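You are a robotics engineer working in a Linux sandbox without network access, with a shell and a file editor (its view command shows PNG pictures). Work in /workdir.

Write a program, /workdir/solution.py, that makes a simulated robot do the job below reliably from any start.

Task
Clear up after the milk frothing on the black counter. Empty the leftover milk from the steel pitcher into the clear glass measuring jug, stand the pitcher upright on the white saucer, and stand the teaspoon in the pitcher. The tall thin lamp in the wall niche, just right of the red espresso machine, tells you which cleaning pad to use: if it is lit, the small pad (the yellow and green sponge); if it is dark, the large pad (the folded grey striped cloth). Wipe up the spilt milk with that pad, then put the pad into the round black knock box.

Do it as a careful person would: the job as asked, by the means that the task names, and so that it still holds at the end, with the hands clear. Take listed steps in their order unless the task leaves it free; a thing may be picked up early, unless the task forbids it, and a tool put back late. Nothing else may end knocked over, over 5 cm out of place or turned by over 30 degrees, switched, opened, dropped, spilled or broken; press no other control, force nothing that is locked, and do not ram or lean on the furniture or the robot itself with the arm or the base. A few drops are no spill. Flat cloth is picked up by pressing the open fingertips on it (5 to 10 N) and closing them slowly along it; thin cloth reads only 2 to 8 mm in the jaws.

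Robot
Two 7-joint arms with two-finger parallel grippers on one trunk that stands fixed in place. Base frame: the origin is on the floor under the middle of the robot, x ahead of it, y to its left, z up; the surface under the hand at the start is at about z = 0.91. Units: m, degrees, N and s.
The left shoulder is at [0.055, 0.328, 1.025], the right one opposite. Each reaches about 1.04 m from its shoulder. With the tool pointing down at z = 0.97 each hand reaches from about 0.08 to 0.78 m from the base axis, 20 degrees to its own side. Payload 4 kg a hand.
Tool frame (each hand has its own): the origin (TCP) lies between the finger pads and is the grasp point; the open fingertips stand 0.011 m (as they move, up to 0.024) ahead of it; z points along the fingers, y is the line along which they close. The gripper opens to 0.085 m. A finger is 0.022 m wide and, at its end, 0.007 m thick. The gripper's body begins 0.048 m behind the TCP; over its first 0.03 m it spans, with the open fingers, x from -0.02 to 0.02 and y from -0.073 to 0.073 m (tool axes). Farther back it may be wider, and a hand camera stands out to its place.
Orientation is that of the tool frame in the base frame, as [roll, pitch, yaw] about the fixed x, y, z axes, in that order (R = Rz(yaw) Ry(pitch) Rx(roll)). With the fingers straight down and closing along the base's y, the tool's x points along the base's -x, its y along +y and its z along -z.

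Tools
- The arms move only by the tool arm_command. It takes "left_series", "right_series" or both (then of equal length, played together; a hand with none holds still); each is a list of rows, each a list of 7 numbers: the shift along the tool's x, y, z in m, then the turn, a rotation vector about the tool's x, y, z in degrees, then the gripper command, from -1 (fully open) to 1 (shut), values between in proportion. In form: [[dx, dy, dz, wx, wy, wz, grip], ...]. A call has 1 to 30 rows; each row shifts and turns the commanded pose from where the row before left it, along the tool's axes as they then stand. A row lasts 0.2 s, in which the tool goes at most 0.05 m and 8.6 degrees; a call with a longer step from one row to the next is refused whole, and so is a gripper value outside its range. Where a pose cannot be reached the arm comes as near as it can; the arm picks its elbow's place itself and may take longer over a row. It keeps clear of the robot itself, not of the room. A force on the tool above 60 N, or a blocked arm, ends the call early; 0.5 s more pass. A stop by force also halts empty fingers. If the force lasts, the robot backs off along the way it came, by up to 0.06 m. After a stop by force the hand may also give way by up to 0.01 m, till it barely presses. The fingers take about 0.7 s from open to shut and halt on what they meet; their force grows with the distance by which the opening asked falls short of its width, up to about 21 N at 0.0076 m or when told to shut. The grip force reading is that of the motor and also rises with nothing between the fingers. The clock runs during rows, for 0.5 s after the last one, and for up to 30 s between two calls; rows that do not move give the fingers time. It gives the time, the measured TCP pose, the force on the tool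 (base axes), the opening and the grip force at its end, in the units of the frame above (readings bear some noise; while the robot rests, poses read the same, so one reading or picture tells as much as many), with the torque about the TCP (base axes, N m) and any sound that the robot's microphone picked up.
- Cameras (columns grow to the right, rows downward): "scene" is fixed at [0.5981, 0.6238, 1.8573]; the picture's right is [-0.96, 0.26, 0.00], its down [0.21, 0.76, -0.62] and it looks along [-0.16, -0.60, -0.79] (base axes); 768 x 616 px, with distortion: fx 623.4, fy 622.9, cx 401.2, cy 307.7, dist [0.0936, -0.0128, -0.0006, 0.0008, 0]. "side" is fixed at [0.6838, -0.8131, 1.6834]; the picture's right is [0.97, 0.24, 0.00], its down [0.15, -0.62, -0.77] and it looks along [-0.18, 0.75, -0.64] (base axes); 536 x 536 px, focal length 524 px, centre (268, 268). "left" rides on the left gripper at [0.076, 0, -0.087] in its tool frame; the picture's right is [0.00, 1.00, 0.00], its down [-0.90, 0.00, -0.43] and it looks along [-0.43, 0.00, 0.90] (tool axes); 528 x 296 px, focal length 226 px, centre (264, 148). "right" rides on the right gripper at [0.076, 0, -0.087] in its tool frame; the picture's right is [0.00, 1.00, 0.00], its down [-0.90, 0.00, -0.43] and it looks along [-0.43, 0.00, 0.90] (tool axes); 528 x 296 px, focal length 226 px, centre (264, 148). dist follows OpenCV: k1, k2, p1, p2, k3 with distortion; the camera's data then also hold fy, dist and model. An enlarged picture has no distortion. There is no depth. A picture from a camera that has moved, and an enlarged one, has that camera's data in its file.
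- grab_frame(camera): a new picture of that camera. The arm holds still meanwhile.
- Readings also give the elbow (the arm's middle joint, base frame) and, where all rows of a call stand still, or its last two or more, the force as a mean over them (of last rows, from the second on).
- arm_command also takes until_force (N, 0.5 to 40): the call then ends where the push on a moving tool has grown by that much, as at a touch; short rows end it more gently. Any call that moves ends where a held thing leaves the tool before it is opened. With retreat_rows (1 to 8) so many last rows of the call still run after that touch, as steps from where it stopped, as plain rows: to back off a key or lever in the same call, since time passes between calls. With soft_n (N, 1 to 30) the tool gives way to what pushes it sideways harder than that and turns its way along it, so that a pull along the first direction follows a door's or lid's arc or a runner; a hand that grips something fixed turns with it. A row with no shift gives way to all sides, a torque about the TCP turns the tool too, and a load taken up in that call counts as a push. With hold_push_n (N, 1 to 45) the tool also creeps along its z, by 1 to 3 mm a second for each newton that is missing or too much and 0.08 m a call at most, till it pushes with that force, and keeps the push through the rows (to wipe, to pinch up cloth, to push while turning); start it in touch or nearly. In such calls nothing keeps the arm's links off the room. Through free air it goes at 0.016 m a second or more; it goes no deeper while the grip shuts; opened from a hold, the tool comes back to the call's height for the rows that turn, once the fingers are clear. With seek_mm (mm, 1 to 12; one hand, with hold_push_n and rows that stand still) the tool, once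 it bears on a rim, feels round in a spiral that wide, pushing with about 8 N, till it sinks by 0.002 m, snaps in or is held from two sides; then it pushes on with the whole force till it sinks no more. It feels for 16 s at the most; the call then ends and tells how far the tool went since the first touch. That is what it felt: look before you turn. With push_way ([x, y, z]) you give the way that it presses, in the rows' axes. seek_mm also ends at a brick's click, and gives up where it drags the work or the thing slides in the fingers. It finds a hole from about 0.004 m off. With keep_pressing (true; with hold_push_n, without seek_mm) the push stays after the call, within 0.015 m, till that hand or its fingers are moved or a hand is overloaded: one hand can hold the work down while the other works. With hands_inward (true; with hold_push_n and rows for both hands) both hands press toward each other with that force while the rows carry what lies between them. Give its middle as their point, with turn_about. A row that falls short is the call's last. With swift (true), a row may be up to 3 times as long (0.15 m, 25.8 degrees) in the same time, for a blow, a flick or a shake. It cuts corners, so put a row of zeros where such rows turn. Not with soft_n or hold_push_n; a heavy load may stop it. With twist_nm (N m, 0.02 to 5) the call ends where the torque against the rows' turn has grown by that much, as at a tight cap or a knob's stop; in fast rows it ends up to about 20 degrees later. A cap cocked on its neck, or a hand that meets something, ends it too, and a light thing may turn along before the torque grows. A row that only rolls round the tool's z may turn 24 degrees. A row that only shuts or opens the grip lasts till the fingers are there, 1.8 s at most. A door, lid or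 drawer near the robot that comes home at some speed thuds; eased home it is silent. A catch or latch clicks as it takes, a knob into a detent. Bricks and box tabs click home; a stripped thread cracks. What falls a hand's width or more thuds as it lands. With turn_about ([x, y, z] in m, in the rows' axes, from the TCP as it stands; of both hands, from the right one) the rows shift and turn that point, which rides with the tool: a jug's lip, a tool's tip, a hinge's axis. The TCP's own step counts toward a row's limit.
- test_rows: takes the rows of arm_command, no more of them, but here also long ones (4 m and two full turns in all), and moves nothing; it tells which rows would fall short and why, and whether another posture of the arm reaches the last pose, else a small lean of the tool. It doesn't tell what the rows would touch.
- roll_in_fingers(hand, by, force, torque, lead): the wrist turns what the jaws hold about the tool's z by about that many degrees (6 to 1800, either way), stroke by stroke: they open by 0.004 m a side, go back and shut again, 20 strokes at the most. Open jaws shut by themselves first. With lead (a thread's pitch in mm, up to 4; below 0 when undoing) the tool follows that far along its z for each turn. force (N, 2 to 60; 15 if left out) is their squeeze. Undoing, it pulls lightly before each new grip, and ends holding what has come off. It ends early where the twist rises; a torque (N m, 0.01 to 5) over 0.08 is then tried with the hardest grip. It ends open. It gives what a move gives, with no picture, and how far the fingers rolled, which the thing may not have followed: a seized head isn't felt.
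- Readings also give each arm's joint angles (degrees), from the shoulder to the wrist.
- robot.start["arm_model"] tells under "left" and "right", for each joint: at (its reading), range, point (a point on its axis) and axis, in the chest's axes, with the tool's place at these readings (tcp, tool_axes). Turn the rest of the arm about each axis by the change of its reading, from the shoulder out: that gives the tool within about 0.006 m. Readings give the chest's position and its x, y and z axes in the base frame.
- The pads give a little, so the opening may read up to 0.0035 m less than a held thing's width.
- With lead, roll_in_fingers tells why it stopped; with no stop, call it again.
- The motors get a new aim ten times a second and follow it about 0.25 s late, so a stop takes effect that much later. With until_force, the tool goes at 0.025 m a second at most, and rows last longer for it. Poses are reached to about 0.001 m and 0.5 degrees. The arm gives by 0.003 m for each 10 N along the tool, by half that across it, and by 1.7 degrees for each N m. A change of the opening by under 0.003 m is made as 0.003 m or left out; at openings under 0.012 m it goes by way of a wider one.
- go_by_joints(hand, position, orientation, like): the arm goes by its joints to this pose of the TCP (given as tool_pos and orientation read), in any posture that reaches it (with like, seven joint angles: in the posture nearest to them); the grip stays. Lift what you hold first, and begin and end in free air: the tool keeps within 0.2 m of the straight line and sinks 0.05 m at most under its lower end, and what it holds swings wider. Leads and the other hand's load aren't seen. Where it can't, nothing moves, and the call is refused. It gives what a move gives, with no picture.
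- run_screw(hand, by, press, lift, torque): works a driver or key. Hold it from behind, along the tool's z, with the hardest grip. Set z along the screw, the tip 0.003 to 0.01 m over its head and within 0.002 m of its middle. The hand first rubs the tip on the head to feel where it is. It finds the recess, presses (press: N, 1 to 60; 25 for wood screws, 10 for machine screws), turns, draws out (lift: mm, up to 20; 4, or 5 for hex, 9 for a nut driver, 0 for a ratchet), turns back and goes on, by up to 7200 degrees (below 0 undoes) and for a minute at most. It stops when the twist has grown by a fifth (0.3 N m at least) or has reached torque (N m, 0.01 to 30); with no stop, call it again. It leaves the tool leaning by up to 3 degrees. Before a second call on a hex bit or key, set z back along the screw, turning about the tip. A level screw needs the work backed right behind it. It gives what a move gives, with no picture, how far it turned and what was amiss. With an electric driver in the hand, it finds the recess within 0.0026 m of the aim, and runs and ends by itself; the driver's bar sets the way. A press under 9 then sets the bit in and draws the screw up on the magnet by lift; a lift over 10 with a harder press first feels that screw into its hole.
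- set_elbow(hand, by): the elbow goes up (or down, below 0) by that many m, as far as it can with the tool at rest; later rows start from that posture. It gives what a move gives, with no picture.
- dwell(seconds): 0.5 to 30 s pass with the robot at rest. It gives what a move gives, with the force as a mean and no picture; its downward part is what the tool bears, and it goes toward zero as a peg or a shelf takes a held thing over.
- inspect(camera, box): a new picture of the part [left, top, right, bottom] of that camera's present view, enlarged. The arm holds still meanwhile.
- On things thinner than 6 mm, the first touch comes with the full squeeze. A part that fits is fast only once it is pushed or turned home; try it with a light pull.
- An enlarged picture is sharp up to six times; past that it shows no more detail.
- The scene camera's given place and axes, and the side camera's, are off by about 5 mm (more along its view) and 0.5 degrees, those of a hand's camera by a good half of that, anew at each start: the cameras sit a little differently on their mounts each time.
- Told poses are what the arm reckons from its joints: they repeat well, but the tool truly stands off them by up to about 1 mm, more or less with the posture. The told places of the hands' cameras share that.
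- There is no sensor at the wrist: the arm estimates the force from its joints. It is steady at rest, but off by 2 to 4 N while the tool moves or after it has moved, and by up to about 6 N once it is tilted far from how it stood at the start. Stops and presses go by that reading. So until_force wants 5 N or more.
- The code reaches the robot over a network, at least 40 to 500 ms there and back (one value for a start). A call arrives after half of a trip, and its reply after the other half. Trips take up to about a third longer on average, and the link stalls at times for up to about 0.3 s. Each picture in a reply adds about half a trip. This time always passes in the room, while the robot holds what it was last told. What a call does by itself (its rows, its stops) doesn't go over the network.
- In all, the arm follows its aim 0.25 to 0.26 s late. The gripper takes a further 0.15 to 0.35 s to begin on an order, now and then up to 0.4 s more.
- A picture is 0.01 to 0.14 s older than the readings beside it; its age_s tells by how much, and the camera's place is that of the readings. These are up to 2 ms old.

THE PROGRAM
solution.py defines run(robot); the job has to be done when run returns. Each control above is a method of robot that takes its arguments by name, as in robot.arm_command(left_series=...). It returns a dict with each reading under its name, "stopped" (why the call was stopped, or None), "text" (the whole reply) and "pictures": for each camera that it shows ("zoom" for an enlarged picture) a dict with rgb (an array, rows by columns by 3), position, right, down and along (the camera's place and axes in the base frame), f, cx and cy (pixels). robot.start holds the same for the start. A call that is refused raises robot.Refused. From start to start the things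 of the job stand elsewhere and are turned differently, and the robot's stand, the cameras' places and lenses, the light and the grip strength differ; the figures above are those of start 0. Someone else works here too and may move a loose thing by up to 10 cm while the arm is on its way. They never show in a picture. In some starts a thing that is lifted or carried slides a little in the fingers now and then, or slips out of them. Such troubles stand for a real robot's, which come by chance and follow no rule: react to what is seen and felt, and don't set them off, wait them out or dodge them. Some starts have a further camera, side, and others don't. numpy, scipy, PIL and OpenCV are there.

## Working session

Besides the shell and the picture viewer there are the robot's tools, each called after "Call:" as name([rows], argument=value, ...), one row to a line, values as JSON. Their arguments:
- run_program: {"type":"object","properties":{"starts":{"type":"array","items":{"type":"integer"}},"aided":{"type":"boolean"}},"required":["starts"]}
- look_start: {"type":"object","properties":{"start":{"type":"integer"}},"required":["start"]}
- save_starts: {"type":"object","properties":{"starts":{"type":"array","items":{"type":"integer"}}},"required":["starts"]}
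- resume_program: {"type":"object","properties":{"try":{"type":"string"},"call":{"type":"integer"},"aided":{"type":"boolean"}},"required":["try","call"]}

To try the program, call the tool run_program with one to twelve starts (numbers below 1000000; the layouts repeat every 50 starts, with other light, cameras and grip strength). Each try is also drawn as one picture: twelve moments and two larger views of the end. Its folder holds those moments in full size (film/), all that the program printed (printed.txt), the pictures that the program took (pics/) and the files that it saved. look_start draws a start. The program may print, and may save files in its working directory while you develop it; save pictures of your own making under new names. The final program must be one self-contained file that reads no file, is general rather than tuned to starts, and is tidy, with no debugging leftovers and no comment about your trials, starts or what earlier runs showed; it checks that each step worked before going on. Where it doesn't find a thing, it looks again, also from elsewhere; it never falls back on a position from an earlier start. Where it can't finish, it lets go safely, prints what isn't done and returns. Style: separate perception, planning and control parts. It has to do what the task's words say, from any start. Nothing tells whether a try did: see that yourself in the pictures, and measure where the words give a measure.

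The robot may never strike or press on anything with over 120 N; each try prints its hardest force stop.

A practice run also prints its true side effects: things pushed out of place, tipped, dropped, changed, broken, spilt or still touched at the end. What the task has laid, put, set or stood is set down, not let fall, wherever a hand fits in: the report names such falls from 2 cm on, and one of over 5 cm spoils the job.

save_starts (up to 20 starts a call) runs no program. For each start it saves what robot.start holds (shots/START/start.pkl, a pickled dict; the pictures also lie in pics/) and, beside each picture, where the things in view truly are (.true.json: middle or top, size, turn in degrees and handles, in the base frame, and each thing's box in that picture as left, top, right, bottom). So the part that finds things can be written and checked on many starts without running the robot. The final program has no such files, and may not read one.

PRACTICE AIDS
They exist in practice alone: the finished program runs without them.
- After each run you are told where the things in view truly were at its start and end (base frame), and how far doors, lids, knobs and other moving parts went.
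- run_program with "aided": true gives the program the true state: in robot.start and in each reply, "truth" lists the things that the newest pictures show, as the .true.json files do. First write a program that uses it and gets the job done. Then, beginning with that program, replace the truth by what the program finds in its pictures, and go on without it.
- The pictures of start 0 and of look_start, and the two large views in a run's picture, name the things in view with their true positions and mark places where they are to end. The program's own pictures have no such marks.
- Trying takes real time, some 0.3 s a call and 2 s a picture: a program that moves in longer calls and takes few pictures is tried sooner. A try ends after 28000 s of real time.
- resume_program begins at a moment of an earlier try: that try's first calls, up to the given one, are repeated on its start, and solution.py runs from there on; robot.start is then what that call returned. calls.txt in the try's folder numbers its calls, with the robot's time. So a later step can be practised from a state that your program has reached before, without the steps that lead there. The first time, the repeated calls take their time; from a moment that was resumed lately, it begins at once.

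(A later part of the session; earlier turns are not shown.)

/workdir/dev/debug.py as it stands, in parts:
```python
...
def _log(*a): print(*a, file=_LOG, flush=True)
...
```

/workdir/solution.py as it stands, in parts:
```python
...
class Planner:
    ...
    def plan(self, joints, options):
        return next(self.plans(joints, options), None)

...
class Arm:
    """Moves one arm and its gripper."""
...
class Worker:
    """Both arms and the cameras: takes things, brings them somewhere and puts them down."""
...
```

```bash
cd /workdir && cat src/20_views.py src/30_tracking.py
```

```text
# ---------------------------------------------------------------- perception: pictures and cameras

class Grid:
    """Cells over a part of the counter; the columns run along x and the rows along y."""

    def __init__(self, low, high, step):
        self.low, self.step = np.array(low, float), step
        self.x, self.y = np.meshgrid(*(np.arange(a, b + step / 2, step) for a, b in zip(low, high)))

    @classmethod
    def around(cls, centre, reach, step):
        return cls(np.array(centre[:2]) - reach, np.array(centre[:2]) + reach, step)

    def points(self, height):
        return np.stack([self.x, self.y, np.full_like(self.x, height)], -1)

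    def place(self, cells):
        return self.low + self.step * np.asarray(cells, float)


class View:
    """A picture, the pose of its camera, and the parts of it that the robot does not hide."""

    def __init__(self, camera, picture, mount, limbs):
        self.camera, self.rgb = camera, picture["rgb"]
        self.told = shift(*picture["position"])
        axes = np.array([picture[name] for name in ("right", "down", "along")]).T
        self.told[:3, :3] = Rotation.from_matrix(axes).as_matrix()
        self.pose = self.told @ mount
        self.focal = np.array([picture["f"], picture.get("fy", picture["f"])])
        self.centre = np.array([picture["cx"], picture["cy"]])
        self.distortion = picture.get("dist", np.zeros(5))
        self.size = np.array(self.rgb.shape[1::-1])
        self.clear = self.sight_past(np.vstack([strung(limb) for limb in limbs]))

    def counter_level(self):
        """How bright the bare counter comes out."""
        rgb, seen = self.sample(Grid(*COUNTER, 0.01).points(TOP), 0.0)
        return max(float(np.percentile(rgb.max(-1)[seen], 35)), 0.04) if seen.any() else 0.2

    def project(self, points):
        """The pixels at which points appear, and their depths."""
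        local = (np.asarray(points, float) - self.pose[:3, 3]) @ self.pose[:3, :3]
        depth = local[..., 2]
        x, y = (np.clip(local[..., axis] / np.maximum(depth, 0.01), -1.6, 1.6) for axis in (0, 1))
        if np.any(self.distortion):
            k1, k2, p1, p2, k3 = self.distortion
            r2 = np.minimum(x * x + y * y, 2.0)
            radial = 1 + r2 * (k1 + r2 * (k2 + r2 * k3))
            x, y = x * radial + 2 * p1 * x * y + p2 * (r2 + 2 * x * x), y * radial + p1 * (r2 + 2 * y * y) + 2 * p2 * x * y
        return np.stack([x, y], -1) * self.focal + self.centre, depth

    def sight_past(self, balls):
        """The pixels whose lines of sight miss some balls."""
        lens = np.array([(self.focal[0], 0, self.centre[0]), (0, self.focal[1], self.centre[1]), (0, 0, 1)])
        pixels = Grid((2, 2), self.size - 2, 4).points(0)[..., :2]
        rays = cv2.undistortPoints(pixels.reshape(-1, 1, 2), lens, np.array(self.distortion, float))[:, 0]
        rays = np.c_[rays, np.ones(len(rays))] / np.sqrt(1 + np.square(rays).sum(1))[:, None]
        centres = (balls[:, :3] - self.pose[:3, 3]) @ self.pose[:3, :3]
        grazing = np.square(centres).sum(1) - np.square(1.1 * balls[:, 3])
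        ahead = (centres[:, 2] > 0) & (grazing > 0)
        clear = (rays @ centres[ahead].T < np.sqrt(grazing[ahead])).all(1).reshape(pixels.shape[:2])
        return cv2.resize(clear.astype(np.uint8), self.size.tolist(), interpolation=cv2.INTER_NEAREST)

    def without(self, cylinders):
        """The same view with upright cylinders (x, y, radius, top) hidden as well."""
        view = copy.copy(self)
        view.clear = self.clear.copy()
        for x, y, radius, top in cylinders:
            rims = [(*point, height) for point in arc(radius, centre=(x, y))[::3] for height in (TOP, top)]
            cv2.fillConvexPoly(view.clear, cv2.convexHull(self.project(rims)[0].astype(np.int32)), 0)
        return view

    def sample(self, points, step):
        """The colours at a grid of points that lie `step` apart, and where they are in sight."""
        pixels, depth = self.project(points)
        pixels = (pixels - 0.5).astype(np.float32)
        fineness = step * self.focal[0] / max(np.median(depth), 0.1)
        rgb = self.rgb.astype(np.float32) / 255
        if fineness > 1.2:
            rgb = cv2.GaussianBlur(rgb, (0, 0), 0.4 * fineness)
        seen = cv2.remap(self.clear, pixels, None, cv2.INTER_NEAREST) * (depth > 0.03)
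        return cv2.remap(rgb, pixels, None, cv2.INTER_LINEAR, borderMode=cv2.BORDER_REPLICATE), seen > 0

    def sight_of(self, point, reach):
        """The share of a level disc round a point that is in sight."""
        disc = Grid.around(point, reach, reach / 3).points(point[2])
        pixels, depth = self.project(disc)
        seen = cv2.remap(self.clear, pixels.astype(np.float32), None, cv2.INTER_NEAREST) * (depth > 0.03)
        return float(seen[np.linalg.norm(disc - point, axis=-1) <= reach].mean())

    def box_round(self, point, reach):
        """The part of the picture that shows a ball round a point, or None where that is most of it."""
        pixel, depth = self.project(point)
        half = max(self.focal[0] * reach / max(depth, 0.01), self.size.min() / 12) * self.size / self.size.min()
        if half[0] > 0.42 * self.size[0]:
            return None
        pixel = np.clip(pixel, half, self.size - half)
        return np.r_[pixel - half, pixel + half].clip(0, np.tile(self.size, 2)).tolist()


def strung(chain):
    """A chain of balls (rows of x, y, z and radius) with its gaps filled."""
    links = [np.linspace(a, b, 2 + int(2 * np.linalg.norm(b[:3] - a[:3]) / min(a[3], b[3]))) for a, b in zip(chain, chain[1:])]
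    return np.vstack([chain, *links])


def counter_pattern(view, grid):
    """The counter's mottling as a view shows it from above, and where it shows."""
    rgb, seen = view.sample(grid.points(TOP), grid.step)
    level = np.log(rgb[..., 0] + 0.5 * rgb[..., 1] + 0.05)
    pattern = cv2.GaussianBlur(level, (0, 0), 1.0) - cv2.GaussianBlur(level, (0, 0), 4.0)
    return np.tanh(pattern / 0.12), seen


def pattern_shifts(first, second, search, half=14):
    """Cells at which two views show the same piece of pattern, and by how many cells it lies apart in them."""
    (pattern, seen), (other, other_seen), found = first, second, []
    both = cv2.erode((seen & other_seen).astype(np.uint8), np.ones((2 * half + 1,) * 2, np.uint8))
    rim = half + search
    for row, column in itertools.product(*(range(rim, size - rim, 18) for size in pattern.shape)):
        if both[row, column]:
            piece = pattern[row - half:row + half + 1, column - half:column + half + 1]
            likeness = cv2.matchTemplate(other[row - rim:row + rim + 1, column - rim:column + rim + 1], piece, cv2.TM_CCOEFF_NORMED)
            cell, best = peak(likeness)
            if best > 0.65 and np.abs(cell - search).max() < search:
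                found.append((column, row, *(cell - search)))
    return np.array(found).reshape(-1, 4)


def peak(scores):
    """The column and row of the highest score, to a fraction of a cell, and that score."""
    _, best, _, (column, row) = cv2.minMaxLoc(scores)
    return np.array([summit(scores[row], column), summit(scores[:, column], row)]), best


def summit(values, index):
    if not 0 < index < len(values) - 1:
        return float(index)
    before, middle, after = values[index - 1:index + 2]
    return index + float(np.clip((after - before) / max(2 * (2 * middle - before - after), 1e-9), -0.5, 0.5))


def mount_effect(view, points):
    """How points that a view sees on the counter shift with a shift and a turn of its camera."""
    rays, axes = points - view.pose[:3, 3], view.pose[:3, :3].T
    moves = np.concatenate([np.tile(axes, (len(rays), 1, 1)), np.cross(axes, rays[:, None])], axis=1)
    return (moves - moves[..., 2:] * (rays / rays[:, 2:])[:, None])[..., :2].transpose(0, 2, 1)


def calibrate(views):
    """How each camera sits on its mount, such that all views agree on the counter's pattern."""
    cameras = sorted({view.camera for view in views})
    mounts = {camera: np.eye(4) for camera in cameras}
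    play = np.outer([0.6 if camera in SIDES else 1.0 for camera in cameras], [0.004, 0.004, 0.008, 0.008, 0.008, 0.008]).ravel()
    errors, grid = np.zeros(len(play)), Grid(np.subtract(COUNTER[0], 0.03), np.add(COUNTER[1], 0.04), 0.0025)
    for search in (14, 4):
        patterns = [counter_pattern(view, grid) for view in views]
        effects, shifts = [np.zeros((0, 2, len(play)))], [np.zeros((0, 2))]
        for (a, first), (b, second) in itertools.combinations(zip(views, patterns), 2):
            found = pattern_shifts(first, second, search)
            points = np.c_[grid.place(found[:, :2]), np.full(len(found), TOP)]
            effect = np.zeros((len(found), 2, len(cameras), 6))
            effect[:, :, cameras.index(a.camera)] += mount_effect(a, points)
            effect[:, :, cameras.index(b.camera)] -= mount_effect(b, points)
            effects.append(effect.reshape(len(found), 2, len(play)))
            shifts.append(grid.step * found[:, 2:] + effects[-1] @ errors)
        effects, shifts = np.concatenate(effects), np.concatenate(shifts)
        for scatter in np.geomspace(search * grid.step / 2, 0.001, 10):
            weights = 1 / (1 + np.square((effects @ errors - shifts) / scatter).sum(1)) ** 2 / 0.003 ** 2
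            normal = np.einsum("n,nik,nil->kl", weights, effects, effects, optimize=True) + np.diag(play ** -2.0)
            errors = np.linalg.solve(normal, np.einsum("n,nik,ni->k", weights, effects, shifts))
        for camera, error in zip(cameras, errors.reshape(-1, 6)):
            mounts[camera] = shift(*error[:3])
            mounts[camera][:3, :3] = Rotation.from_rotvec(error[3:]).as_matrix()
        for view in views:
            view.pose = view.told @ mounts[view.camera]
    return mounts


# ---------------------------------------------------------------- perception: keeping track of things

class Eyes:
    """The cameras."""

    def __init__(self, link, arms):
        self.link, self.arms = link, arms
        pictures = link.robot.start["pictures"]
        self.mounts = {camera: np.eye(4) for camera in pictures}
        self.first = [self.view_of(camera, pictures[camera]) for camera in SIDES]

    def view_of(self, camera, picture):
        return View(camera, picture, self.mounts[camera], [limb for arm in self.arms for limb in arm.limbs()])

    def view(self, camera):
        return self.view_of(camera, self.link.call("grab_frame", camera=camera)["pictures"][camera])

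    def views(self):
        return [self.view(camera) for camera in self.mounts]

    def close_up(self, view, point, reach):
        """An enlarged picture of a ball round a point, from a camera that still stands as in `view`."""
        box = view.box_round(point, reach)
        if box is None:
            return view
        close = self.view_of(view.camera, self.link.call("inspect", camera=view.camera, box=box)["pictures"]["zoom"])
        close.counter_level = view.counter_level
        return close

    def close_ups(self, views, point, reach):
        """Enlarged pictures from the cameras that see most of a place."""
        sights = np.array([view.sight_of(point, reach) for view in views])
        chosen = [index for index in np.argsort(-sights)[:3] if sights[index] > max(0.6 * sights.max(), 0.2)]
        return [self.close_up(views[index], point, reach + 0.04) for index in chosen]


class Scene:
    """Where things stood when they were last seen."""

    def __init__(self, eyes):
        self.eyes = eyes
        self.things = {}                        # sightings of what stands by itself
        self.loose = set(LOOKS)                 # what should be standing by itself
        self.stowed = set()                     # what has been let go inside another thing
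        self.machine = None                     # the espresso machine's corner
        self.spill = np.zeros((0, 2))           # points with milk on them

    def remove(self, name):
        self.loose.discard(name)
        self.things.pop(name, None)

    def expect(self, name, pose):
        """Notes that a thing has been left at or below a pose, till it is seen there."""
        self.loose.add(name)
        self.stowed.discard(name)
        self.things[name] = Sighting(self.standing(name, pose[:2, 3]), heading_of(pose[:2, 0]), 0.0)

    def standing(self, name, place):
        """Where the foot of a thing is that stands at a place: on the counter or in the saucer."""
        saucer = self.things.get("saucer")
        raised = name == "pitcher" and saucer and distance(place, saucer.place) < 0.025
        return np.r_[place[:2], TOP + SAUCER_WELL if raised else TOP]

    def note_machine(self, view):
        corner = find_machine([view])
        self.machine = self.machine if corner is None else corner

    def open_counter(self):
        """The corners of the part of the counter on which the things of the job may stand."""
        return self.machine + OPEN_COUNTER[0], self.machine + OPEN_COUNTER[1]

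    def cylinders(self, without=()):
        """Upright cylinders (x, y, radius, top) that cover the things."""
        cylinders = [(*placed(thing.pose, (offset, 0, 0))[:2], radius, thing.place[2] + height)
                     for name, thing in self.things.items() if name not in without for offset, radius, height in BULK[name]]
        if "spoon" in self.stowed and "pitcher" in self.things.keys() - without:
            cylinders.append((*self.things["pitcher"].place[:2], 0.05, TOP + 0.16))
        if len(self.spill) and "spill" not in without:
            middle, radius = cv2.minEnclosingCircle(self.spill.astype(np.float32))
            cylinders.append((*middle, radius, TOP + 0.003))
        return cylinders

    def partners(self, name):
        """A thing, and what may stand on or under it."""
        return ("pitcher", "saucer") if name in ("pitcher", "saucer") else (name,)

    def unblocked(self, views, name):
        """The views without the parts in which something taller stands before a flat thing."""
        if BULK[name][0][2] > 0.05:
            return views
        tall = [cylinder for cylinder in self.cylinders(self.partners(name)) if cylinder[3] > TOP + 0.05]
        return [view.without(tall) for view in views]

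    def seek(self, name, views, near=None):
        """The best match of a thing, anywhere or within a nudge of a sighting; None out of sight."""
        views = self.unblocked(views, name)
        taken = [thing.place for other, thing in self.things.items() if other not in self.partners(name)]
        if near is None:
            rough = search(LOOKS[name], views, *self.open_counter(), TOP, taken)
        else:
            rough = search(LOOKS[name], views, near.place[:2] - 0.125, near.place[:2] + 0.125, near.place[2], taken)
        return rough and refine(LOOKS[name], views, replace(rough, place=self.standing(name, rough.place)))

    def survey(self, views):
        """Finds what has not been found yet, and follows what is no longer at its place."""
        for name in sorted(self.loose, key=list(LOOKS).index):
            look, known = LOOKS[name], self.things.get(name)
            if known and max(view.sight_of(known.place, look.size) for view in self.unblocked(views, name)) < 0.6:
                continue
            found = self.seek(name, views, known)
            if found and found.score >= look.enough and not found.is_near(known):
                self.things[name] = found

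    def sight(self, name, near=None):
        """Looks round, and then closely at one thing; gives its sighting, or None.

        A weaker match will do where it only bears out the place at which the thing was before.
        """
        views, look, known = self.eyes.views(), LOOKS[name], self.things.get(name)
        self.survey(views)
        rough = self.seek(name, views, near)
        if rough is None:
            return None
        middle = rough.place + (0, 0, 0.8 * BULK[name][0][2])
        close = self.eyes.close_ups(self.unblocked(views, name), middle, look.size)
        found = pinpoint(look, self.unblocked(close, name), rough, known)
        if found is None or found.score < look.enough * (0.7 if found.is_near(known) else 1):
            return None
        self.things[name] = found
        return found

    def has_moved(self, name):
        """Whether a thing now shows at another place than before."""
        known = self.things[name]
        found = self.sight(name, known)
        return found is not None and not found.is_near(known)

    def shows_inside(self, name, tint, height, radius, share):
        """Whether a share of the disc at a height within a vessel shows a tint."""
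        centre = self.things[name].place + (0, 0, height)
        return tint_share(self.eyes.close_ups(self.eyes.views(), centre, radius), tint, centre, radius) > share

    def find_spill(self):
        """Looks for the largest patch of milk on the open counter; tells whether there is one."""
        views = [view.without(self.cylinders(["spill"])) for view in self.eyes.views()]
        low, high = self.open_counter()
        blobs = [blob for blob in find_milk(views, low, high - 0.05) or [] if len(blob) > 100]
        if blobs:
            self.spill = blobs[0]
        return bool(blobs)

    def is_wiped(self):
        """Looks closely at where the milk was; tells whether that place is in sight and clean."""
        middle, things = np.r_[self.spill.mean(0), TOP], self.cylinders(["spill"])
        views = self.eyes.close_ups([view.without(things) for view in self.eyes.views()], middle, 0.06)
        views = [view.without(things) for view in views]
        if max((view.sight_of(middle, 0.05) for view in views), default=0) < 0.7:
            return False
        return all(len(blob) < 20 for blob in find_milk(views, self.spill.min(0) - 0.02, self.spill.max(0) + 0.02))
```

```bash
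cd /workdir && cat src/25_finding.py; cat dev/spoon_check.py dev/debug.py; sed -n 1,80p dev/per.py
```

```text
# ---------------------------------------------------------------- perception: finding things

def oblong(length, width):
    return np.array([(1, 1), (-1, 1), (-1, -1), (1, -1), (1, 1)]) * (length / 2, width / 2)


def spouted(radius, spread, tip):
    return np.vstack([(tip, 0), arc(radius, spread, 360 - spread), (tip, 0)])


def rails(start, end, half_width):
    return [np.array([(start, side * half_width), (end, side * half_width)]) for side in (1, -1)]


def redness(rgb, _):
    return 1.0 * (rgb[..., 0] > 0.2) * (rgb[..., 1] < 0.25 * rgb[..., 0])


def greenness(rgb, _):
    return np.clip(((rgb[..., 1] - np.maximum(rgb[..., 0], rgb[..., 2])) / (rgb[..., 1] + 0.03) - 0.12) / 0.12, 0, 1)


def yellowness(rgb, _):
    red, green, blue = np.moveaxis(rgb, -1, 0)
    return np.clip(((green - blue) / (green + 0.1) - 0.3) / 0.1, 0, 1) * (red > green) * (red < 1.6 * green)


def lightness(rgb, counter_level):
    return np.clip((rgb.max(-1) / counter_level - 1.4) / 1.2, 0, 1)


def whiteness(rgb, counter_level):
    return np.clip(rgb.min(-1) / counter_level - 2.2, 0, 1)


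@dataclass
class Look:
    """A thing as seen from above, in its own axes.

    `edges` are outlines by their height over its foot; `face` is a height, an outline and the tints it may have.
    It looks the same again after `period` degrees, and is believed from the score `enough` on.
    """
    size: float
    period: int
    enough: float
    edges: dict
    face: tuple = ()


SPOON_END = np.array([(-0.035, 0.0045), (-0.069, 0.005), (-0.069, -0.005), (-0.035, -0.0045)])
SPOON_BOWL = np.vstack([(-0.005, -0.0025), (0.022, -0.0025), arc((0.023, 0.0145), -170, 170, (0.046, 0)), (0.022, 0.0025), (-0.005, 0.0025)])
LOOKS = {
    "pitcher": Look(0.075, 360, 0.42, {0.097: [spouted(0.032, 42, 0.0395)], 0.092: rails(-0.061, -0.034, 0.0075)}),
    "jug": Look(0.095, 360, 0.26, {0.111: [spouted(0.0555, 35, 0.067)], 0.100: rails(-0.087, -0.06, 0.006), 0.002: [arc(0.042)]}),
    "knock box": Look(0.075, 180, 0.4, {0.120: [arc(0.070), arc(0.065)], 0.100: rails(-0.055, 0.055, 0.0095) * 2}),
    "saucer": Look(0.065, 0, 0.62, {0.016: [arc(0.061)]}, (0.016, arc(0.061), lightness)),
    "spoon": Look(0.075, 360, 0.42, {0.002: [SPOON_END], 0.007: rails(-0.035, -0.005, 0.0035), 0.011: [SPOON_BOWL]},
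                  (0.007, np.vstack([SPOON_END, SPOON_BOWL]), lightness)),
    "sponge": Look(0.06, 180, 0.45, {0.029: [oblong(0.093, 0.063)]}, (0.029, oblong(0.093, 0.063), greenness, yellowness)),
    "cloth": Look(0.075, 180, 0.4, {0.008: [oblong(0.11, 0.087)]}, (0.008, oblong(0.11, 0.087), lightness)),
}
PAD_TINTS = {"sponge": yellowness, "cloth": lightness}

# Upright cylinders round each standing thing: offset along its own x axis, radius and height.
BULK = {
    "pitcher": [(0, 0.043, 0.098), (-0.057, 0.017, 0.096)],
    "jug": [(0, 0.058, 0.113), (0.045, 0.024, 0.113), (-0.075, 0.02, 0.108)],
    "knock box": [(0, 0.073, 0.121)],
    "saucer": [(0, 0.061, 0.019)],
    "spoon": [(offset, 0.024, 0.014) for offset in (0, -0.046, 0.046)],
    "sponge": [(offset, 0.042, 0.031) for offset in (-0.018, 0.018)],
    "cloth": [(offset, 0.062, 0.015) for offset in (-0.015, 0.015)],
}


@dataclass
class Sighting:
    """Where a thing stands: its foot's middle, the heading of its own x axis, and how well it matched."""
    place: np.ndarray
    yaw: float
    score: float

    @property
    def pose(self):
        return shift(*self.place) @ turn("z", self.yaw)

    def is_near(self, other):
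        return other is not None and distance(self.place, other.place) < 0.012

    def agrees_with(self, other, look):
        turned = look.period and abs(wrapped((self.yaw - other.yaw) * 360 / look.period)) * look.period / 360
        return self.is_near(other) and turned < 20


def edge_field(rgb, seen):
    """How clearly, and in which direction, an edge runs through each cell; doubled angles make it two-sided."""
    smooth = cv2.GaussianBlur(np.sqrt(rgb), (0, 0), 0.7)
    dx, dy = cv2.Sobel(smooth, -1, 1, 0), cv2.Sobel(smooth, -1, 0, 1)
    xx, yy, xy = (cv2.transform(product, np.ones((1, 3))) for product in (dx * dx, dy * dy, dx * dy))
    return np.dstack([yy - xx, -2 * xy]) / (xx + yy + 6 * np.median((xx + yy)[seen]) + 1e-5)[..., None]


def fused(views, grid, height, measure):
    """The mean of a measure over the views that see each cell of a level plane."""
    points, total, count = grid.points(height), 0.0, 0
    for view in views:
        rgb, seen = view.sample(points, grid.step)
        if seen.any():
            total, count = total + measure(view, rgb, seen) * seen[..., None], count + seen[..., None]
    return np.float32(total / np.maximum(count, min(len(views), 1.5))) if np.any(count) else None


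def tinted(views, grid, height, tint):
    """How much of a tint the views show in each cell of a level plane; None out of sight."""
    layer = fused(views, grid, height, lambda view, rgb, _: tint(rgb, view.counter_level)[..., None])
    return None if layer is None else layer[..., 0]


def tint_share(views, tint, centre, radius):
    """The largest share of a level disc that one of the views shows in a tint."""
    grid = Grid.around(centre, radius, 0.002)
    disc = np.hypot(grid.x - centre[0], grid.y - centre[1]) <= radius
    layers = [tinted([view], grid, centre[2], tint) for view in views]
    return max((layer[disc].mean() for layer in layers if layer is not None), default=0.0)


def templates(look, yaw, step):
    """The look drawn into cells at one heading, layer by layer; a perfect match scores 1."""
    half = int(look.size / step) + 3
    spin = turn("z", yaw)[:2, :2].T / step
    layers, length = [], 0.0
    for lines in look.edges.values():
        layer = np.zeros((2 * half + 1, 2 * half + 1, 2), np.float32)
        for line in lines:
            corners = line @ spin + half
            marks = np.r_[0, np.cumsum(np.linalg.norm(np.diff(corners, axis=0), axis=1))]
            dense = np.array([np.interp(np.arange(0, marks[-1], 0.25), marks, axis) for axis in corners.T]).T
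            doubled = 2 * np.arctan2(*np.gradient(dense, axis=0).T[::-1])
            np.add.at(layer, tuple(np.rint(dense).astype(int).T[::-1]), np.c_[np.cos(doubled), np.sin(doubled)])
            length += len(dense)
        layers.append(layer)
    layers = [layer / length for layer in layers]
    if not look.face:
        return layers
    inside = np.zeros((2 * half + 1,) * 2, np.uint8)
    cv2.fillPoly(inside, [np.rint((look.face[1] @ spin + half) * 16).astype(np.int32)], 1, shift=4)
    band = cv2.dilate(inside, cv2.getStructuringElement(cv2.MORPH_ELLIPSE, (2 * int(0.012 / step) + 1,) * 2)) - inside
    return [0.5 * layer for layer in layers] + [np.float32(0.5 * inside / inside.sum() - 0.4 * band / band.sum())[..., None]]


def match(look, views, low, high, foot, step, yaws, taken=()):
    """The best place for a look between two corners, away from the `taken` places, or None out of sight."""
    margin = (int(look.size / step) + 3) * step
    grid = Grid(np.subtract(low, margin), np.add(high, margin), step)
    edges = [fused(views, grid, foot + height, lambda _, rgb, seen: edge_field(rgb, seen)) for height in look.edges]
    faces = [tinted(views, grid, foot + look.face[0], tint) for tint in look.face[2:]]
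    if any(layer is None for layer in edges + faces):
        return None
    edges, faces = ([cv2.GaussianBlur(layer, (0, 0), 0.6) for layer in layers] for layers in (edges, faces))
    peaks = []
    for yaw in yaws:
        drawn = templates(look, yaw, step)
        scores = sum(cv2.matchTemplate(layer, template, cv2.TM_CCORR) for layer, template in zip(edges, drawn))
        if faces:
            scores += np.max([cv2.matchTemplate(layer, drawn[-1], cv2.TM_CCORR) for layer in faces], axis=0)
        for place in taken:
            cv2.circle(scores, np.rint((np.array(place[:2]) - low) / step).astype(int).tolist(), int(0.06 / step), -1.0, -1)
        peaks.append(peak(scores))
    scores = np.array([score for _, score in peaks])
    best = int(scores.argmax())
    yaw = np.interp(summit(scores, best), np.arange(len(yaws)), yaws)
    return Sighting(np.r_[low + step * peaks[best][0], foot], float(wrapped(yaw)), float(scores[best]))


def search(look, views, low, high, foot=TOP, taken=()):
    """A rough sighting anywhere between two corners."""
    yaws = np.arange(0, look.period, 6 if look is LOOKS["spoon"] else 12) if look.period else [0]
    return match(look, views, np.array(low), np.array(high), foot, 0.002, yaws, taken)


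def refine(look, views, rough):
    """An exact sighting near a rough one."""
    yaws = rough.yaw + np.arange(-18, 19, 3) if look.period else [0]
    return match(look, views, rough.place[:2] - 0.01, rough.place[:2] + 0.01, rough.place[2], 0.001, yaws)


def pinpoint(look, views, rough, known):
    """An exact sighting at a rough one's place, however it is turned; in doubt, the known heading stands."""
    fit = functools.partial(match, look, views, rough.place[:2] - 0.015, rough.place[:2] + 0.015, rough.place[2], 0.001)
    found = fit(np.arange(-4, look.period + 5, 4) if look.period else [0])
    if found and found.is_near(known):
        kept = fit([known.yaw])
        if kept.score > found.score - 0.035:
            return kept
    return found


def find_milk(views, low, high):
    """The points of the counter on which milk lies, blob by blob, the largest first; None out of sight."""
    grid = Grid(low, high, 0.002)
    white = tinted(views, grid, TOP + 0.001, whiteness)
    if white is None:
        return None
    labels, count = ndimage.label(ndimage.binary_opening(white > 0.62))
    blobs = [np.c_[grid.x[labels == label], grid.y[labels == label]] for label in range(1, count + 1)]
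    return sorted(blobs, key=len, reverse=True)


def find_machine(views):
    """The corner of the red espresso machine that points at the robot, or None."""
    grid = Grid((0.4, 0.3), (0.95, 0.9), 0.004)
    red = tinted(views, grid, TOP + 0.05, redness)
    if red is None:
        return None
    labels, count = ndimage.label(ndimage.binary_opening(red > 0.5, iterations=2))
    if count == 0:
        return None
    body = np.c_[grid.x.ravel(), grid.y.ravel()][labels.ravel() == np.bincount(labels[labels > 0]).argmax()]
    return body[body.sum(1) < body.sum(1).min() + 0.15].min(0) if len(body) > 400 else None


def read_lamp(view):
    """Whether the lamp is lit, that is, outshines the orange wall; None where no tall thin pale bar shows before it."""
    ahead = np.r_[unit(heading_of(LAMP_NICHE - view.pose[:3, 3])), 0]
    wall = Grid((-0.3, -0.25), (0.3, 0.25), 0.002)
    rgb, seen = view.sample(LAMP_NICHE + wall.x[..., None] * np.cross(ahead, (0, 0, 1)) + wall.y[..., None] * (0, 0, 1), wall.step)
    red, green, blue = np.moveaxis(cv2.GaussianBlur(rgb, (0, 0), 0.8) + 0.01, -1, 0)
    orange = seen & (blue < 0.36 * red) & (green > 0.22 * red) & (green < 0.62 * red)
    pale = cv2.morphologyEx((seen & ((blue > 0.42 * red) | (green > 0.7 * red))).astype(np.uint8), cv2.MORPH_OPEN, np.ones((15, 2)))
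    for rows, columns in ndimage.find_objects(ndimage.label(pale)[0]):
        height, width = (wall.step * (part.stop - part.start) for part in (rows, columns))
        if 0.15 < height < 0.42 and 0.008 < width < 0.3 * height and orange[rows, columns.stop + 2:columns.stop + 8].sum() > 3 * height / wall.step:
            glare = green[rows, columns] > min(1.1 * np.percentile(red[orange], 90), 0.9)
            return bool(glare.any(axis=1).mean() > 0.5)
    return None


exec(open('/workdir/dev/per.py').read())
cells=[]
def crop(v,p,r,w=240):
    px,d=v.project(p); h=v.focal[0]*r/d; k=w/2/h
    return cv2.warpAffine(v.rgb[...,::-1].copy(),np.array([[k,0,w/2-px[0]*k],[0,k,w/2-px[1]*k]]),(w,w),flags=cv2.INTER_CUBIC)
for s,p in ((45,(.546,-.218,TOP)),(42,(.519,-.155,TOP))):
    n=0
    for f in sorted(glob.glob(f'runs/032_start{s}/pics/*_zoom.png')):
        j=json.load(open(f[:-4]+'.json')); j['rgb']=cv2.imread(f)[...,::-1].copy(); v=View('z',j,np.eye(4),[np.array([[0,0,-5,.01],[0,0,-5.01,.01]])])
        if np.linalg.norm((v.project(np.array(p))[0]-v.size/2)/v.size)<.25 and n<10:
            c=crop(v,np.array(p),.11); cv2.drawMarker(c,(120,120),(0,255,0),0,8); cv2.putText(c,'%d %s'%(s,f.split('/')[-1][:3]),(3,16),0,.5,(0,255,255)); cells.append(c); n+=1
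    while len(cells)%5: cells.append(np.zeros((240,240,3),np.uint8))
cv2.imwrite('dev/m.png',mont(cells,5))


# ---- dev only
import time as _time, traceback as _tb, pickle as _pickle
_LOG = open('log.txt', 'w'); _T0 = _time.time(); _N = [0]; _TR = {}; _JOB = []; _DUMP = []
_NAMES = {'pitcher': 'milk pitcher', 'jug': 'measuring jug', 'spoon': 'teaspoon', 'cloth': 'bar cloth'}
def _log(*a): print(*a, file=_LOG, flush=True)
_call = Link.call
def _logged(self, control, **kw):
    _N[0] += 1
    r = _call(self, control, **kw)
    for x in r.get('truth') or []: _TR[x['name']] = x
    if control in ('grab_frame', 'inspect'):
        return r
    h = kw.get('hand') or ('left' if 'left_series' in kw else 'right')
    extra = {k: v for k, v in kw.items() if k in ('until_force', 'hold_push_n')}
    n = len(kw.get(h + '_series', []))
    dq = np.round(np.array(r[h + '_joint angles']) - kw['like']).astype(int).tolist() if 'like' in kw else ''
    _log('#%d %.0f/%.0f' % (_N[0], r['time'], _time.time() - _T0), control[:3], h[0], n or '', extra or '', r[h + '_tool_pos'], 'F', r[h + '_force'], 'o', r[h + '_opening'], r[h + '_grasp_force'], dq,
         (r['stopped'] or '')[:150], [l for l in r['text'].split('\n') if 'sound' in l or 'heard' in l] or '')
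    return r
Link.call = _logged
def _true(name):
    t = _TR.get(_NAMES.get(name, name))
    if t is None: return None
    if 'corners' in t and name in ('sponge', 'cloth'):
        C = np.array(t['corners']); a, b = C[1] - C[0], C[2] - C[1]
        return np.r_[C[:, :2].mean(0), heading_of(a if np.hypot(*a[:2]) > np.hypot(*b[:2]) else b)]
    yaw = t.get('yaw', 0)
    return np.r_[np.array(t['centre'][:2]) + {'pitcher': .0165, 'jug': .0205}.get(name, 0) * unit(yaw), yaw + 90 * (name == 'knock box')]
def _err(name, s):
    t = _true(name); p = LOOKS[name].period or 1e-9
    e = '' if t is None else ' err %.0f %.0f %.0f' % (*(1000 * (s.place[:2] - t[:2])), (s.yaw - t[2] + p / 2) % p - p / 2)
    return '%s %.3f %.3f %.0f s%.2f%s' % (name, *s.place[:2], s.yaw, s.score, e)
_sight = Scene.sight
def _s(self, name, near=None):
    n = _N[0]; r = _sight(self, name, near); _log('  SIGHT #%d-%d' % (n + 1, _N[0]), _err(name, r) if r else name + ' NONE'); return r
Scene.sight = _s
_survey = Scene.survey
def _sv(self, views):
    old = dict(self.things); _survey(self, views)
    for k, v in self.things.items():
        if old.get(k) is not v: _log('  SURVEY', _err(k, v))
Scene.survey = _sv
_ts = tint_share
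def tint_share(*a):
    r = _ts(*a); _log('  SHARE #%d' % _N[0], a[1].__name__, '%.2f' % r); return r
_iw = Scene.is_wiped
def _w(self):
    r = _iw(self); _log('  WIPED #%d' % _N[0], r); return r
Scene.is_wiped = _w
_fm = find_machine
def find_machine(v):
    r = _fm(v); _log('  MACHINE', r); return r
_li = Arm.lead_in
def _l(self, plan):
    p = plan.option.path[min(1, len(plan.option.path) - 1)]
    _log('  PLAN', self.side, 'cost %.2f/%.2f' % (plan.cost, plan.option.cost), 'hd %.0f dsc %.0f cam %.1f' % (heading_of(p[:2, 2]), -np.degrees(np.arcsin(p[2, 2])), p[2, 0]), p[:3, 3].round(3), np.degrees(plan.route[-1]).round().astype(int)); _li(self, plan)
Arm.lead_in = _l
_ch = Worker.check_hold
def _c(self, arm):
    t = _TR.get(_NAMES.get(arm.load.name, arm.load.name))
    if t:
        want = arm.pose @ np.linalg.inv(arm.load.grip)
        _log('  HOLD', arm.load.name, 'centre in own axes', (1000 * placed(np.linalg.inv(want), t['centre'])).round(), {k: v for k, v in t.items() if k not in ('name', 'centre', 'box', 'size', 'handles')} if arm.load.name != 'sponge' else (1000 * placed(np.linalg.inv(want), t['corners'])).round().astype(int).tolist())
    _ch(arm)
Worker.check_hold = _c
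_at = Job.attempt
def _a(self, step):
    _log('STEP', step.__name__, '#%d' % _N[0]); _JOB[:] = [self]; return _at(self, step)
Job.attempt = _a
_ti = Trouble.__init__
def _t(self, *a): _log('TROUBLE', *a); _ti(self, *a)
Trouble.__init__ = _t
_vo = Eyes.view_of
def _v(self, camera, picture):
    v = _vo(self, camera, picture)
    _DUMP.append(dict(n=_N[0], camera=camera, mount=self.mounts[camera], limbs=[l for a in self.arms for l in a.limbs()], picture={k: x for k, x in picture.items() if k != 'rgb'},
                      arms={a.side: (a.pose, a.opening, a.load and (a.load.name, a.load.grip)) for a in self.arms}, truth=dict(_TR),
                      things={k: (s.place, s.yaw) for k, s in _JOB[0].scene.things.items()} if _JOB else {}, spill=_JOB[0].scene.spill if _JOB else None))
    return v
Eyes.view_of = _v
_run = run
def run(robot):
    try: _run(robot)
    finally: _pickle.dump(_DUMP, open('views.pkl', 'wb')); _log('END')
"""offline perception helpers"""
import pickle,json,glob,sys,time
sys.path.insert(0,'/workdir/dev')
from mont import mont
exec(open('/workdir/dev/exp_head.py').read())
for f in sorted(glob.glob('/workdir/src/[0-4]*.py')): exec(compile(open(f).read(),f,'exec'))
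S12=[1,2,3,5,6,7,8,11,12,13,21,32]
np.set_printoptions(precision=4,suppress=True,linewidth=170)
def truth(s):
    T={}
    for f in glob.glob(f'/workdir/shots/{s}/pics/*.true.json'):
        for x in json.load(open(f))['things']: T[x['name']]=x
    o={}
    t=T['milk pitcher']; o['pitcher']=(*(t['centre'][:2]+.0165*unit(t['yaw'])),t['yaw'])
    t=T['measuring jug']; o['jug']=(*(t['centre'][:2]+.0205*unit(t['yaw'])),t['yaw'])
    for k,n in (('saucer','saucer'),('spoon','teaspoon'),('knock box','knock box')): t=T[n]; o[k]=(*t['centre'][:2],t['yaw']+90*(k=='knock box'))
    for k,n in (('sponge','sponge'),('cloth','bar cloth')):
        if n in T:
            t=T[n]; C=np.array(t['corners']); a,b=C[1]-C[0],C[2]-C[1]
            o[k]=(*C[:,:2].mean(0),heading_of(a if np.hypot(*a[:2])>np.hypot(*b[:2]) else b))
    return o
def limbs_of(start,rd):
    L=[]
    for h in SIDES: L+=Kinematics(start,h).limbs(np.radians(rd[h+'_joint angles']),rd[h+'_opening'])
    return L
def start_views(s):
    d=pickle.load(open(f'/workdir/shots/{s}/start.pkl','rb')); L=limbs_of(d,d)
    return d,[View(n,p,np.eye(4),L) for n,p in d['pictures'].items()]
def survey(s,side=True):
    d,V0=start_views(s); log=pickle.load(open(f'/workdir/runs/015_start{s}/log.pkl','rb'))
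    mk=lambda k,cam,m=np.eye(4): View(cam,log[k]['pic'],m,limbs_of(d,log[k]['readings']))
    names=[n for n in d['pictures'] if side or n!='side']
    V1=[mk(n,n) for n in names]
    V0=[v for v in V0 if v.camera in names]
    mounts=calibrate([v for v in V0 if v.camera in SIDES]+[mk('lamp','left')]+V1)
    for v in V0: v.pose=v.told@mounts[v.camera]
    Z={k:mk(k,k.split(':')[0],mounts[k.split(':')[0]]) for k in log if ':' in k and k.split(':')[0] in names}
    Z['lamp']=mk('lampzoom','left',mounts['left']); Z['lampwide']=mk('lamp','left',mounts['left'])
    return V0,V1,Z,mounts
def tried(run):
    """views of a debug run by call number (my numbering, as in log.txt)"""
    dump=pickle.load(open(f'/workdir/runs/{run}/views.pkl','rb'))[2:]; files=[f for f in sorted(glob.glob(f'/workdir/runs/{run}/pics/*.png'),key=lambda f:int(f.split('/')[-1].split('_')[0])) if '/000_' not in f]
    assert len(dump)==len(files),(len(dump),len(files)); out={}
    class Lazy(dict):
        def __missing__(s,n):
            d,f=out[n]; v=View(d['camera'],{**d['picture'],'rgb':cv2.imread(f)[...,::-1].copy()},d['mount'],d['limbs']); v.info=d; v.zoom='zoom' in f; v.file=f; s[n]=v
            if v.zoom: v.counter_level=s[max(m for m in out if m<n and out[m][0]['camera']==d['camera'] and 'zoom' not in out[m][1])].counter_level
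            return v
        def span(s,a,b,zoom=None): return [s[n] for n in range(a,b+1) if n in out and (zoom is None or s[n].zoom==zoom)]
    for d,f in zip(dump,files): out[d['n']]=(d,f)
    return Lazy()
def show(views,cols=3,w=420,mask=True):
    ims=[]
    for v in views:
        im=v.rgb[...,::-1].copy()
        if mask: cv2.drawContours(im,cv2.findContours(1-v.clear,cv2.RETR_LIST,cv2.CHAIN_APPROX_NONE)[0],-1,(255,0,255),1)
        im=cv2.resize(im,(w,int(im.shape[0]*w/im.shape[1])),interpolation=cv2.INTER_AREA); cv2.putText(im,'%d %s'%(v.info['n'],v.camera),(3,14),0,.45,(0,255,255)); ims.append(im)
    cv2.imwrite('/workdir/dev/m.png',mont(ims,cols))
def steps_of(run):
    """step name -> (first call, last call, list of (a,b,text) sights)"""
    import re
    out={}; cur=None
    for l in open(f'/workdir/runs/{run}/log.txt'):
        if l.startswith('STEP'):
            n=int(l.split('#')[1])
            if cur: out[cur][1]=n
            cur=l.split()[1]; out[cur]=[n+1,9999,[]]
        m=re.match(r'  SIGHT #(\d+)-(\d+) (.*)',l)
        if m: out[cur][2].append((int(m[1]),int(m[2]),m[3]))
    return out
def scene_at(v):
    sc=Scene(None); sc.things={k:Sighting(p,y,.5) for k,(p,y) in v.info['things'].items()}; sc.spill=v.info['spill']; return sc
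def true_at(v,name):
    t=v.info['truth'].get({'pitcher':'milk pitcher','jug':'measuring jug','spoon':'teaspoon','cloth':'bar cloth'}.get(name,name))
    if 'corners' in t and name in('sponge','cloth'):
        C=np.array(t['corners']); a,b=C[1]-C[0],C[2]-C[1]; return Sighting(np.r_[C[:,:2].mean(0),TOP],heading_of(a if np.hypot(*a[:2])>np.hypot(*b[:2]) else b),1)
    yaw=t.get('yaw',0); return Sighting(np.r_[np.array(t['centre'][:2])+{'pitcher':.0165,'jug':.0205}.get(name,0)*unit(yaw),t['foot_top_z'][0] if name=='pitcher' else TOP],yaw+90*(name=='knock box'),1)
```

```bash
cd /workdir && cat dev/build.sh && cp solution.py /tmp/solution_032_check.py && cmp /tmp/solution_032_check.py /tmp/solution_032.py; cat > /tmp/tail.py <<'EOF'

_orig_lead = Arm.lead_in
def _lead(self, plan):
    _log('  ROUTE from', np.degrees(self.joints).round(1).tolist(), [np.degrees(j).round(1).tolist() for j in plan.route])
    _orig_lead(self, plan)
Arm.lead_in = _lead
_orig_close = Worker.close_on
class _Stop(BaseException): pass
def _close(*a): raise _Stop()
Worker.close_on = staticmethod(_close)
_run2 = run
def run(robot):
    try: _run2(robot)
    except _Stop: pass
EOF
dev/build.sh dev/debug.py /tmp/tail.py; python3 -c "
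import cv2,numpy as np
ims=[cv2.imread('runs/033_start73132/film/'+f) for f in ('00_0s.png','01_35s.png','02_67s.png')]
print([i.shape for i in ims])
cv2.imwrite('dev/m.png',np.hstack([cv2.resize(i,(600,int(600*i.shape[0]/i.shape[1]))) for i in ims]))"
```

```text
#!/bin/bash
# dev/build.sh [extra dev files...] : concatenates the sources into solution.py
cd /workdir; cat src/*.py "$@" > solution.py; python3 -m py_compile solution.py && rm -rf __pycache__; wc -l solution.py
1965 solution.py
[(400, 640, 3), (400, 640, 3), (400, 640, 3)]
```

Call:
run_program(starts=[73132], aided=true)

```text
start 73132: the program ran to its end; ended at 53 s after 25 calls; force stops 0; side effects: sponge was laid on the spill, not wiped over it; picture: runs/034_start73132/film.png
truly, at the start (base frame, m): milk pitcher middle [0.614, -0.206, 0.958], turned -160.0 degrees; measuring jug middle [0.744, 0.107, 0.966], turned 72.0 degrees; saucer middle [0.692, -0.347, 0.919], turned 9.0 degrees; teaspoon middle [0.347, -0.013, 0.917], turned 166.0 degrees; sponge middle [0.5, 0.307, 0.926]; knock box middle [0.734, 0.416, 0.97], turned 177.0 degrees
truly, at the end (base frame, m): milk pitcher middle [0.614, -0.206, 0.958], turned -160.0 degrees; measuring jug middle [0.744, 0.107, 0.966], turned 72.0 degrees; saucer middle [0.692, -0.347, 0.919], turned 9.0 degrees; teaspoon middle [0.347, -0.013, 0.917], turned 166.0 degrees; sponge middle [0.5, 0.307, 0.926]; knock box middle [0.734, 0.416, 0.97], turned 177.0 degrees; tasting glass middle [0.886, -0.116, 0.94], turned -90.0 degrees; tamper middle [0.872, -0.015, 0.956], turned -90.0 degrees; tamper middle [0.865, -0.229, 0.958], turned -90.0 degrees; right steam knob middle [0.661, 0.638, 1.346], turned to -0.0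 degrees (shut 0.0, open 120.0); tasting glass middle [0.902, -0.391, 0.94], turned -90.0 degrees; right steam arm middle [0.714, 0.583, 1.205], turned to 0.0 degrees (shut 0.0, open 100.0); tasting glass middle [0.908, 0.178, 0.94], turned -90.0 degrees; bar cloth middle [0.429, 0.431, 0.913], its own corners [[0.377, 0.475, 0.911], [0.375, 0.469, 0.913], [0.376, 0.468, 0.914], [0.379, 0.472, 0.917]], 28% lying open
truly, parts that move: right steam arm turns from 0 (shut) to 100 (open) degrees: 0 at the start, 0 to 0 on the way, 0 at the end; right steam knob turns from 0 (shut) to 120 (open) degrees: -0 at the start, -0 to -0 on the way, -0 at the end
```

```bash
cd /workdir && cat runs/034_start73132/log.txt | cut -c1-420
```

```text
STEP look_round #0
  ROUTE from [26.7, 9.3, -8.7, 53.9, 1.5, 116.8, 145.4] [[38.2, -8.8, 0.0, 88.1, 39.9, 79.5, 116.8]]
  PLAN left cost 0.20/0.00 hd 25 dsc 45 cam -0.7 [0.45 0.27 1.28] [ 38  -9   0  88  40  79 117]
#1 3/4 go_ l   [0.4496, 0.2702, 1.2793] F [-1.3, -0.1, -0.2] o 0.0853 0.1 [-2, 0, -2, 0, 0, 0, 0]  
  MACHINE [0.684 0.616]
  ROUTE from [35.8, -8.7, -1.9, 88.1, 39.5, 79.3, 117.1] [[-0.8, -13.3, -1.0, 86.4, 2.6, 81.2, 82.1], [-37.3, -17.8, 0.0, 84.7, -34.3, 83.1, 47.2]]
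  PLAN left cost 0.34/0.00 hd -15 dsc 45 cam 0.7 [0.4  0.37 1.33] [-37 -18   0  85 -34  83  47]
#4 6/10 go_ l   [0.3977, 0.3405, 1.2471] F [-2.1, 1.0, -0.3] o 0.0853 0.0 [1, 0, 1, 0, 1, 0, 0]  
#5 9/14 go_ l   [0.3998, 0.37, 1.3299] F [-0.2, -0.5, -0.8] o 0.0853 0.1 [3, 0, 2, 0, 1, 0, -1]  
  ROUTE from [28.7, 12.2, -10.1, 50.3, 2.4, 117.4, 142.5] [[-37.4, -17.8, 0.0, 84.7, -34.3, 83.1, 47.2]]
  PLAN right cost 0.42/0.00 hd 15 dsc 45 cam 0.7 [ 0.4  -0.37  1.33] [-37 -18   0  85 -34  83  47]
#6 15/20 go_ r   [0.3999, -0.3695, 1.3303] F [-1.6, -0.5, 0.4] o 0.0853 0.0 [3, 0, 2, 0, 2, -1, -1]  
  MACHINE [0.688 0.62 ]
  SURVEY pitcher 0.597 -0.209 -160 s0.61 err -1 2 -0
  SURVEY jug 0.750 0.126 71 s0.31 err -0 -0 -1
  SURVEY knock box 0.731 0.415 86 s0.59 err -3 -1 -1
  SURVEY saucer 0.691 -0.346 0 s0.88 err -1 1 0
  SURVEY spoon 0.348 -0.013 167 s0.58 err 1 0 1
  SURVEY sponge 0.499 0.307 68 s0.71 err -1 -0 -0
  SURVEY cloth 0.429 0.427 104 s0.63 err -2 -3 1
STEP empty_pitcher #14
  ROUTE from [-34.1, -17.9, 1.5, 84.6, -32.8, 82.4, 45.8] [[2.6, 13.7, 3.6, 58.5, -13.3, 86.0, -6.5], [39.3, 45.2, 5.7, 32.4, 6.3, 89.6, -58.8], [56.3, 71.9, 30.0, 43.0, 45.3, 100.1, -118.1]]
  PLAN right cost 0.90/0.00 hd -69 dsc 10 cam 1.0 [ 0.663 -0.189  0.977] [  56   72   30   43   45  100 -118]
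#15 36/68 go_ r   [0.5734, -0.2618, 1.2491] F [-3.7, -0.5, -0.6] o 0.0853 0.1 [-2, 0, -3, 0, 1, 0, -1]  
#16 40/74 go_ r   [0.6265, 0.0377, 1.0909] F [-1.3, -1.5, 0.6] o 0.0853 0.0 [0, 0, 1, 0, -1, 0, 1]  
#17 44/79 go_ r   [0.6333, -0.1111, 0.9917] F [-1.8, 1.1, -0.2] o 0.0853 0.1 [1, 0, 2, 0, -2, 0, 1]  
  SIGHT #18-23 pitcher 0.598 -0.209 -160 s0.66 err -0 2 -0
#24 51/99 arm r 3  [0.6345, -0.1116, 0.9918] F [-2.5, 1.1, -0.6] o 0.0853 0.0   
#25 53/102 arm r 3  [0.6345, -0.1116, 0.9917] F [-2.4, 1.1, -0.5] o 0.0265 0.1   
END
```

View /workdir/dev/m.png

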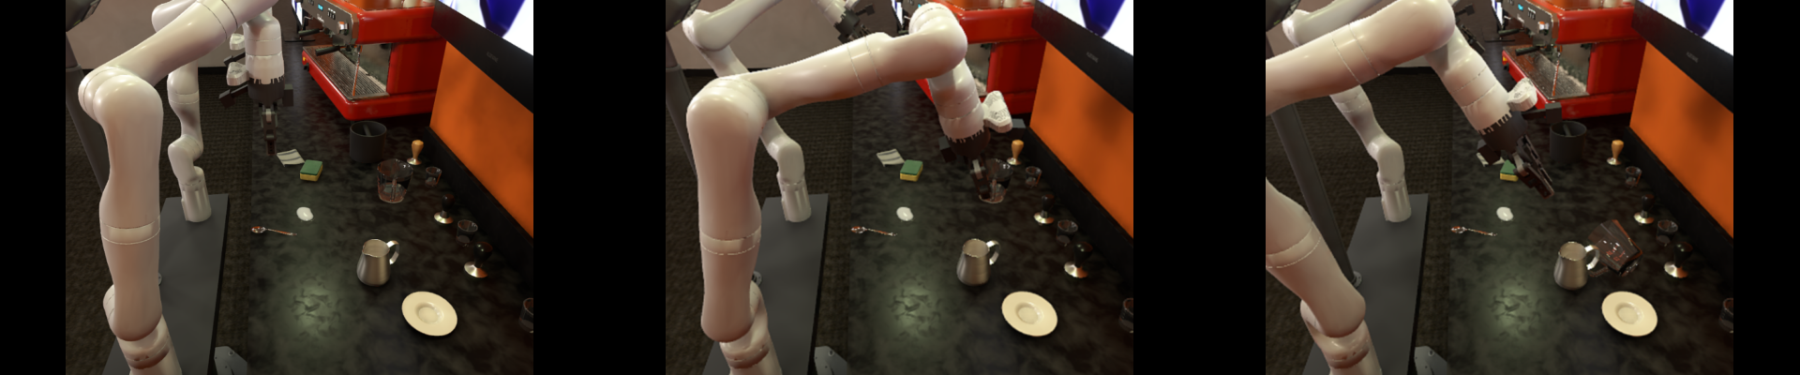

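```bash
cd /workdir && cat > solution.py <<'EOF'
def run(robot):
    s = robot.start
    print({k: s[k] for k in s if k.startswith('right_') or k == 'time'})
    r = robot.grab_frame(camera='scene')
    for t in r.get('truth') or []:
        if t['name'] in ('measuring jug', 'milk pitcher'): print(t['name'], t['centre'], t.get('yaw'), t.get('tilt'))
EOF
echo ok
```

```text
ok
```

Call:
resume_program(try="033_start73132", call=15, aided=true)

```text
start 73132: the program ran to its end; ended at 35 s after 1 calls; force stops 0; side effects: sponge was laid on the spill, not wiped over it; picture: runs/035_start73132/film.png
truly, at the start (base frame, m): milk pitcher middle [0.614, -0.206, 0.958], turned -160.0 degrees; measuring jug middle [0.744, 0.107, 0.966], turned 72.0 degrees; saucer middle [0.692, -0.347, 0.919], turned 9.0 degrees; teaspoon middle [0.347, -0.013, 0.917], turned 166.0 degrees; sponge middle [0.5, 0.307, 0.926]; knock box middle [0.734, 0.416, 0.97], turned 177.0 degrees
truly, at the end (base frame, m): milk pitcher middle [0.614, -0.206, 0.958], turned -160.0 degrees; measuring jug middle [0.744, 0.107, 0.966], turned 72.0 degrees; saucer middle [0.692, -0.347, 0.919], turned 9.0 degrees; teaspoon middle [0.347, -0.013, 0.917], turned 166.0 degrees; sponge middle [0.5, 0.307, 0.926]; knock box middle [0.734, 0.416, 0.97], turned 177.0 degrees; right steam arm middle [0.714, 0.583, 1.205], turned to 0.0 degrees (shut 0.0, open 100.0); tamper middle [0.865, -0.229, 0.958], turned -90.0 degrees; bar cloth middle [0.429, 0.431, 0.913], its own corners [[0.377, 0.475, 0.911], [0.375, 0.469, 0.913], [0.376, 0.468, 0.914], [0.379, 0.472, 0.917]], 28% lying open
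truly, parts that move: right steam arm turns from 0 (shut) to 100 (open) degrees: 0 at the start, 0 to 0 on the way, 0 at the end; right steam knob turns from 0 (shut) to 120 (open) degrees: -0 at the start, -0 to -0 on the way, -0 at the end
{'time': 34.5, 'right_tool_pos': [0.5733, -0.2605, 1.2486], 'right_orientation': [-164.7, -20.1, -8.3], 'right_force': [-2.3, 0.4, 2.3], 'right_wrist_torque': [-0.27, -0.22, 0.0], 'right_opening': 0.0853, 'right_grasp_force': 0.0, 'right_joint angles': [1.5, 13.8, 1.7, 58.5, -12.7, 85.8, -7.1], 'right_elbow': [0.1611, -0.3331, 1.4331]}
milk pitcher [0.614, -0.206, 0.958] -160.0 0
measuring jug [0.744, 0.107, 0.966] 72.0 0
```

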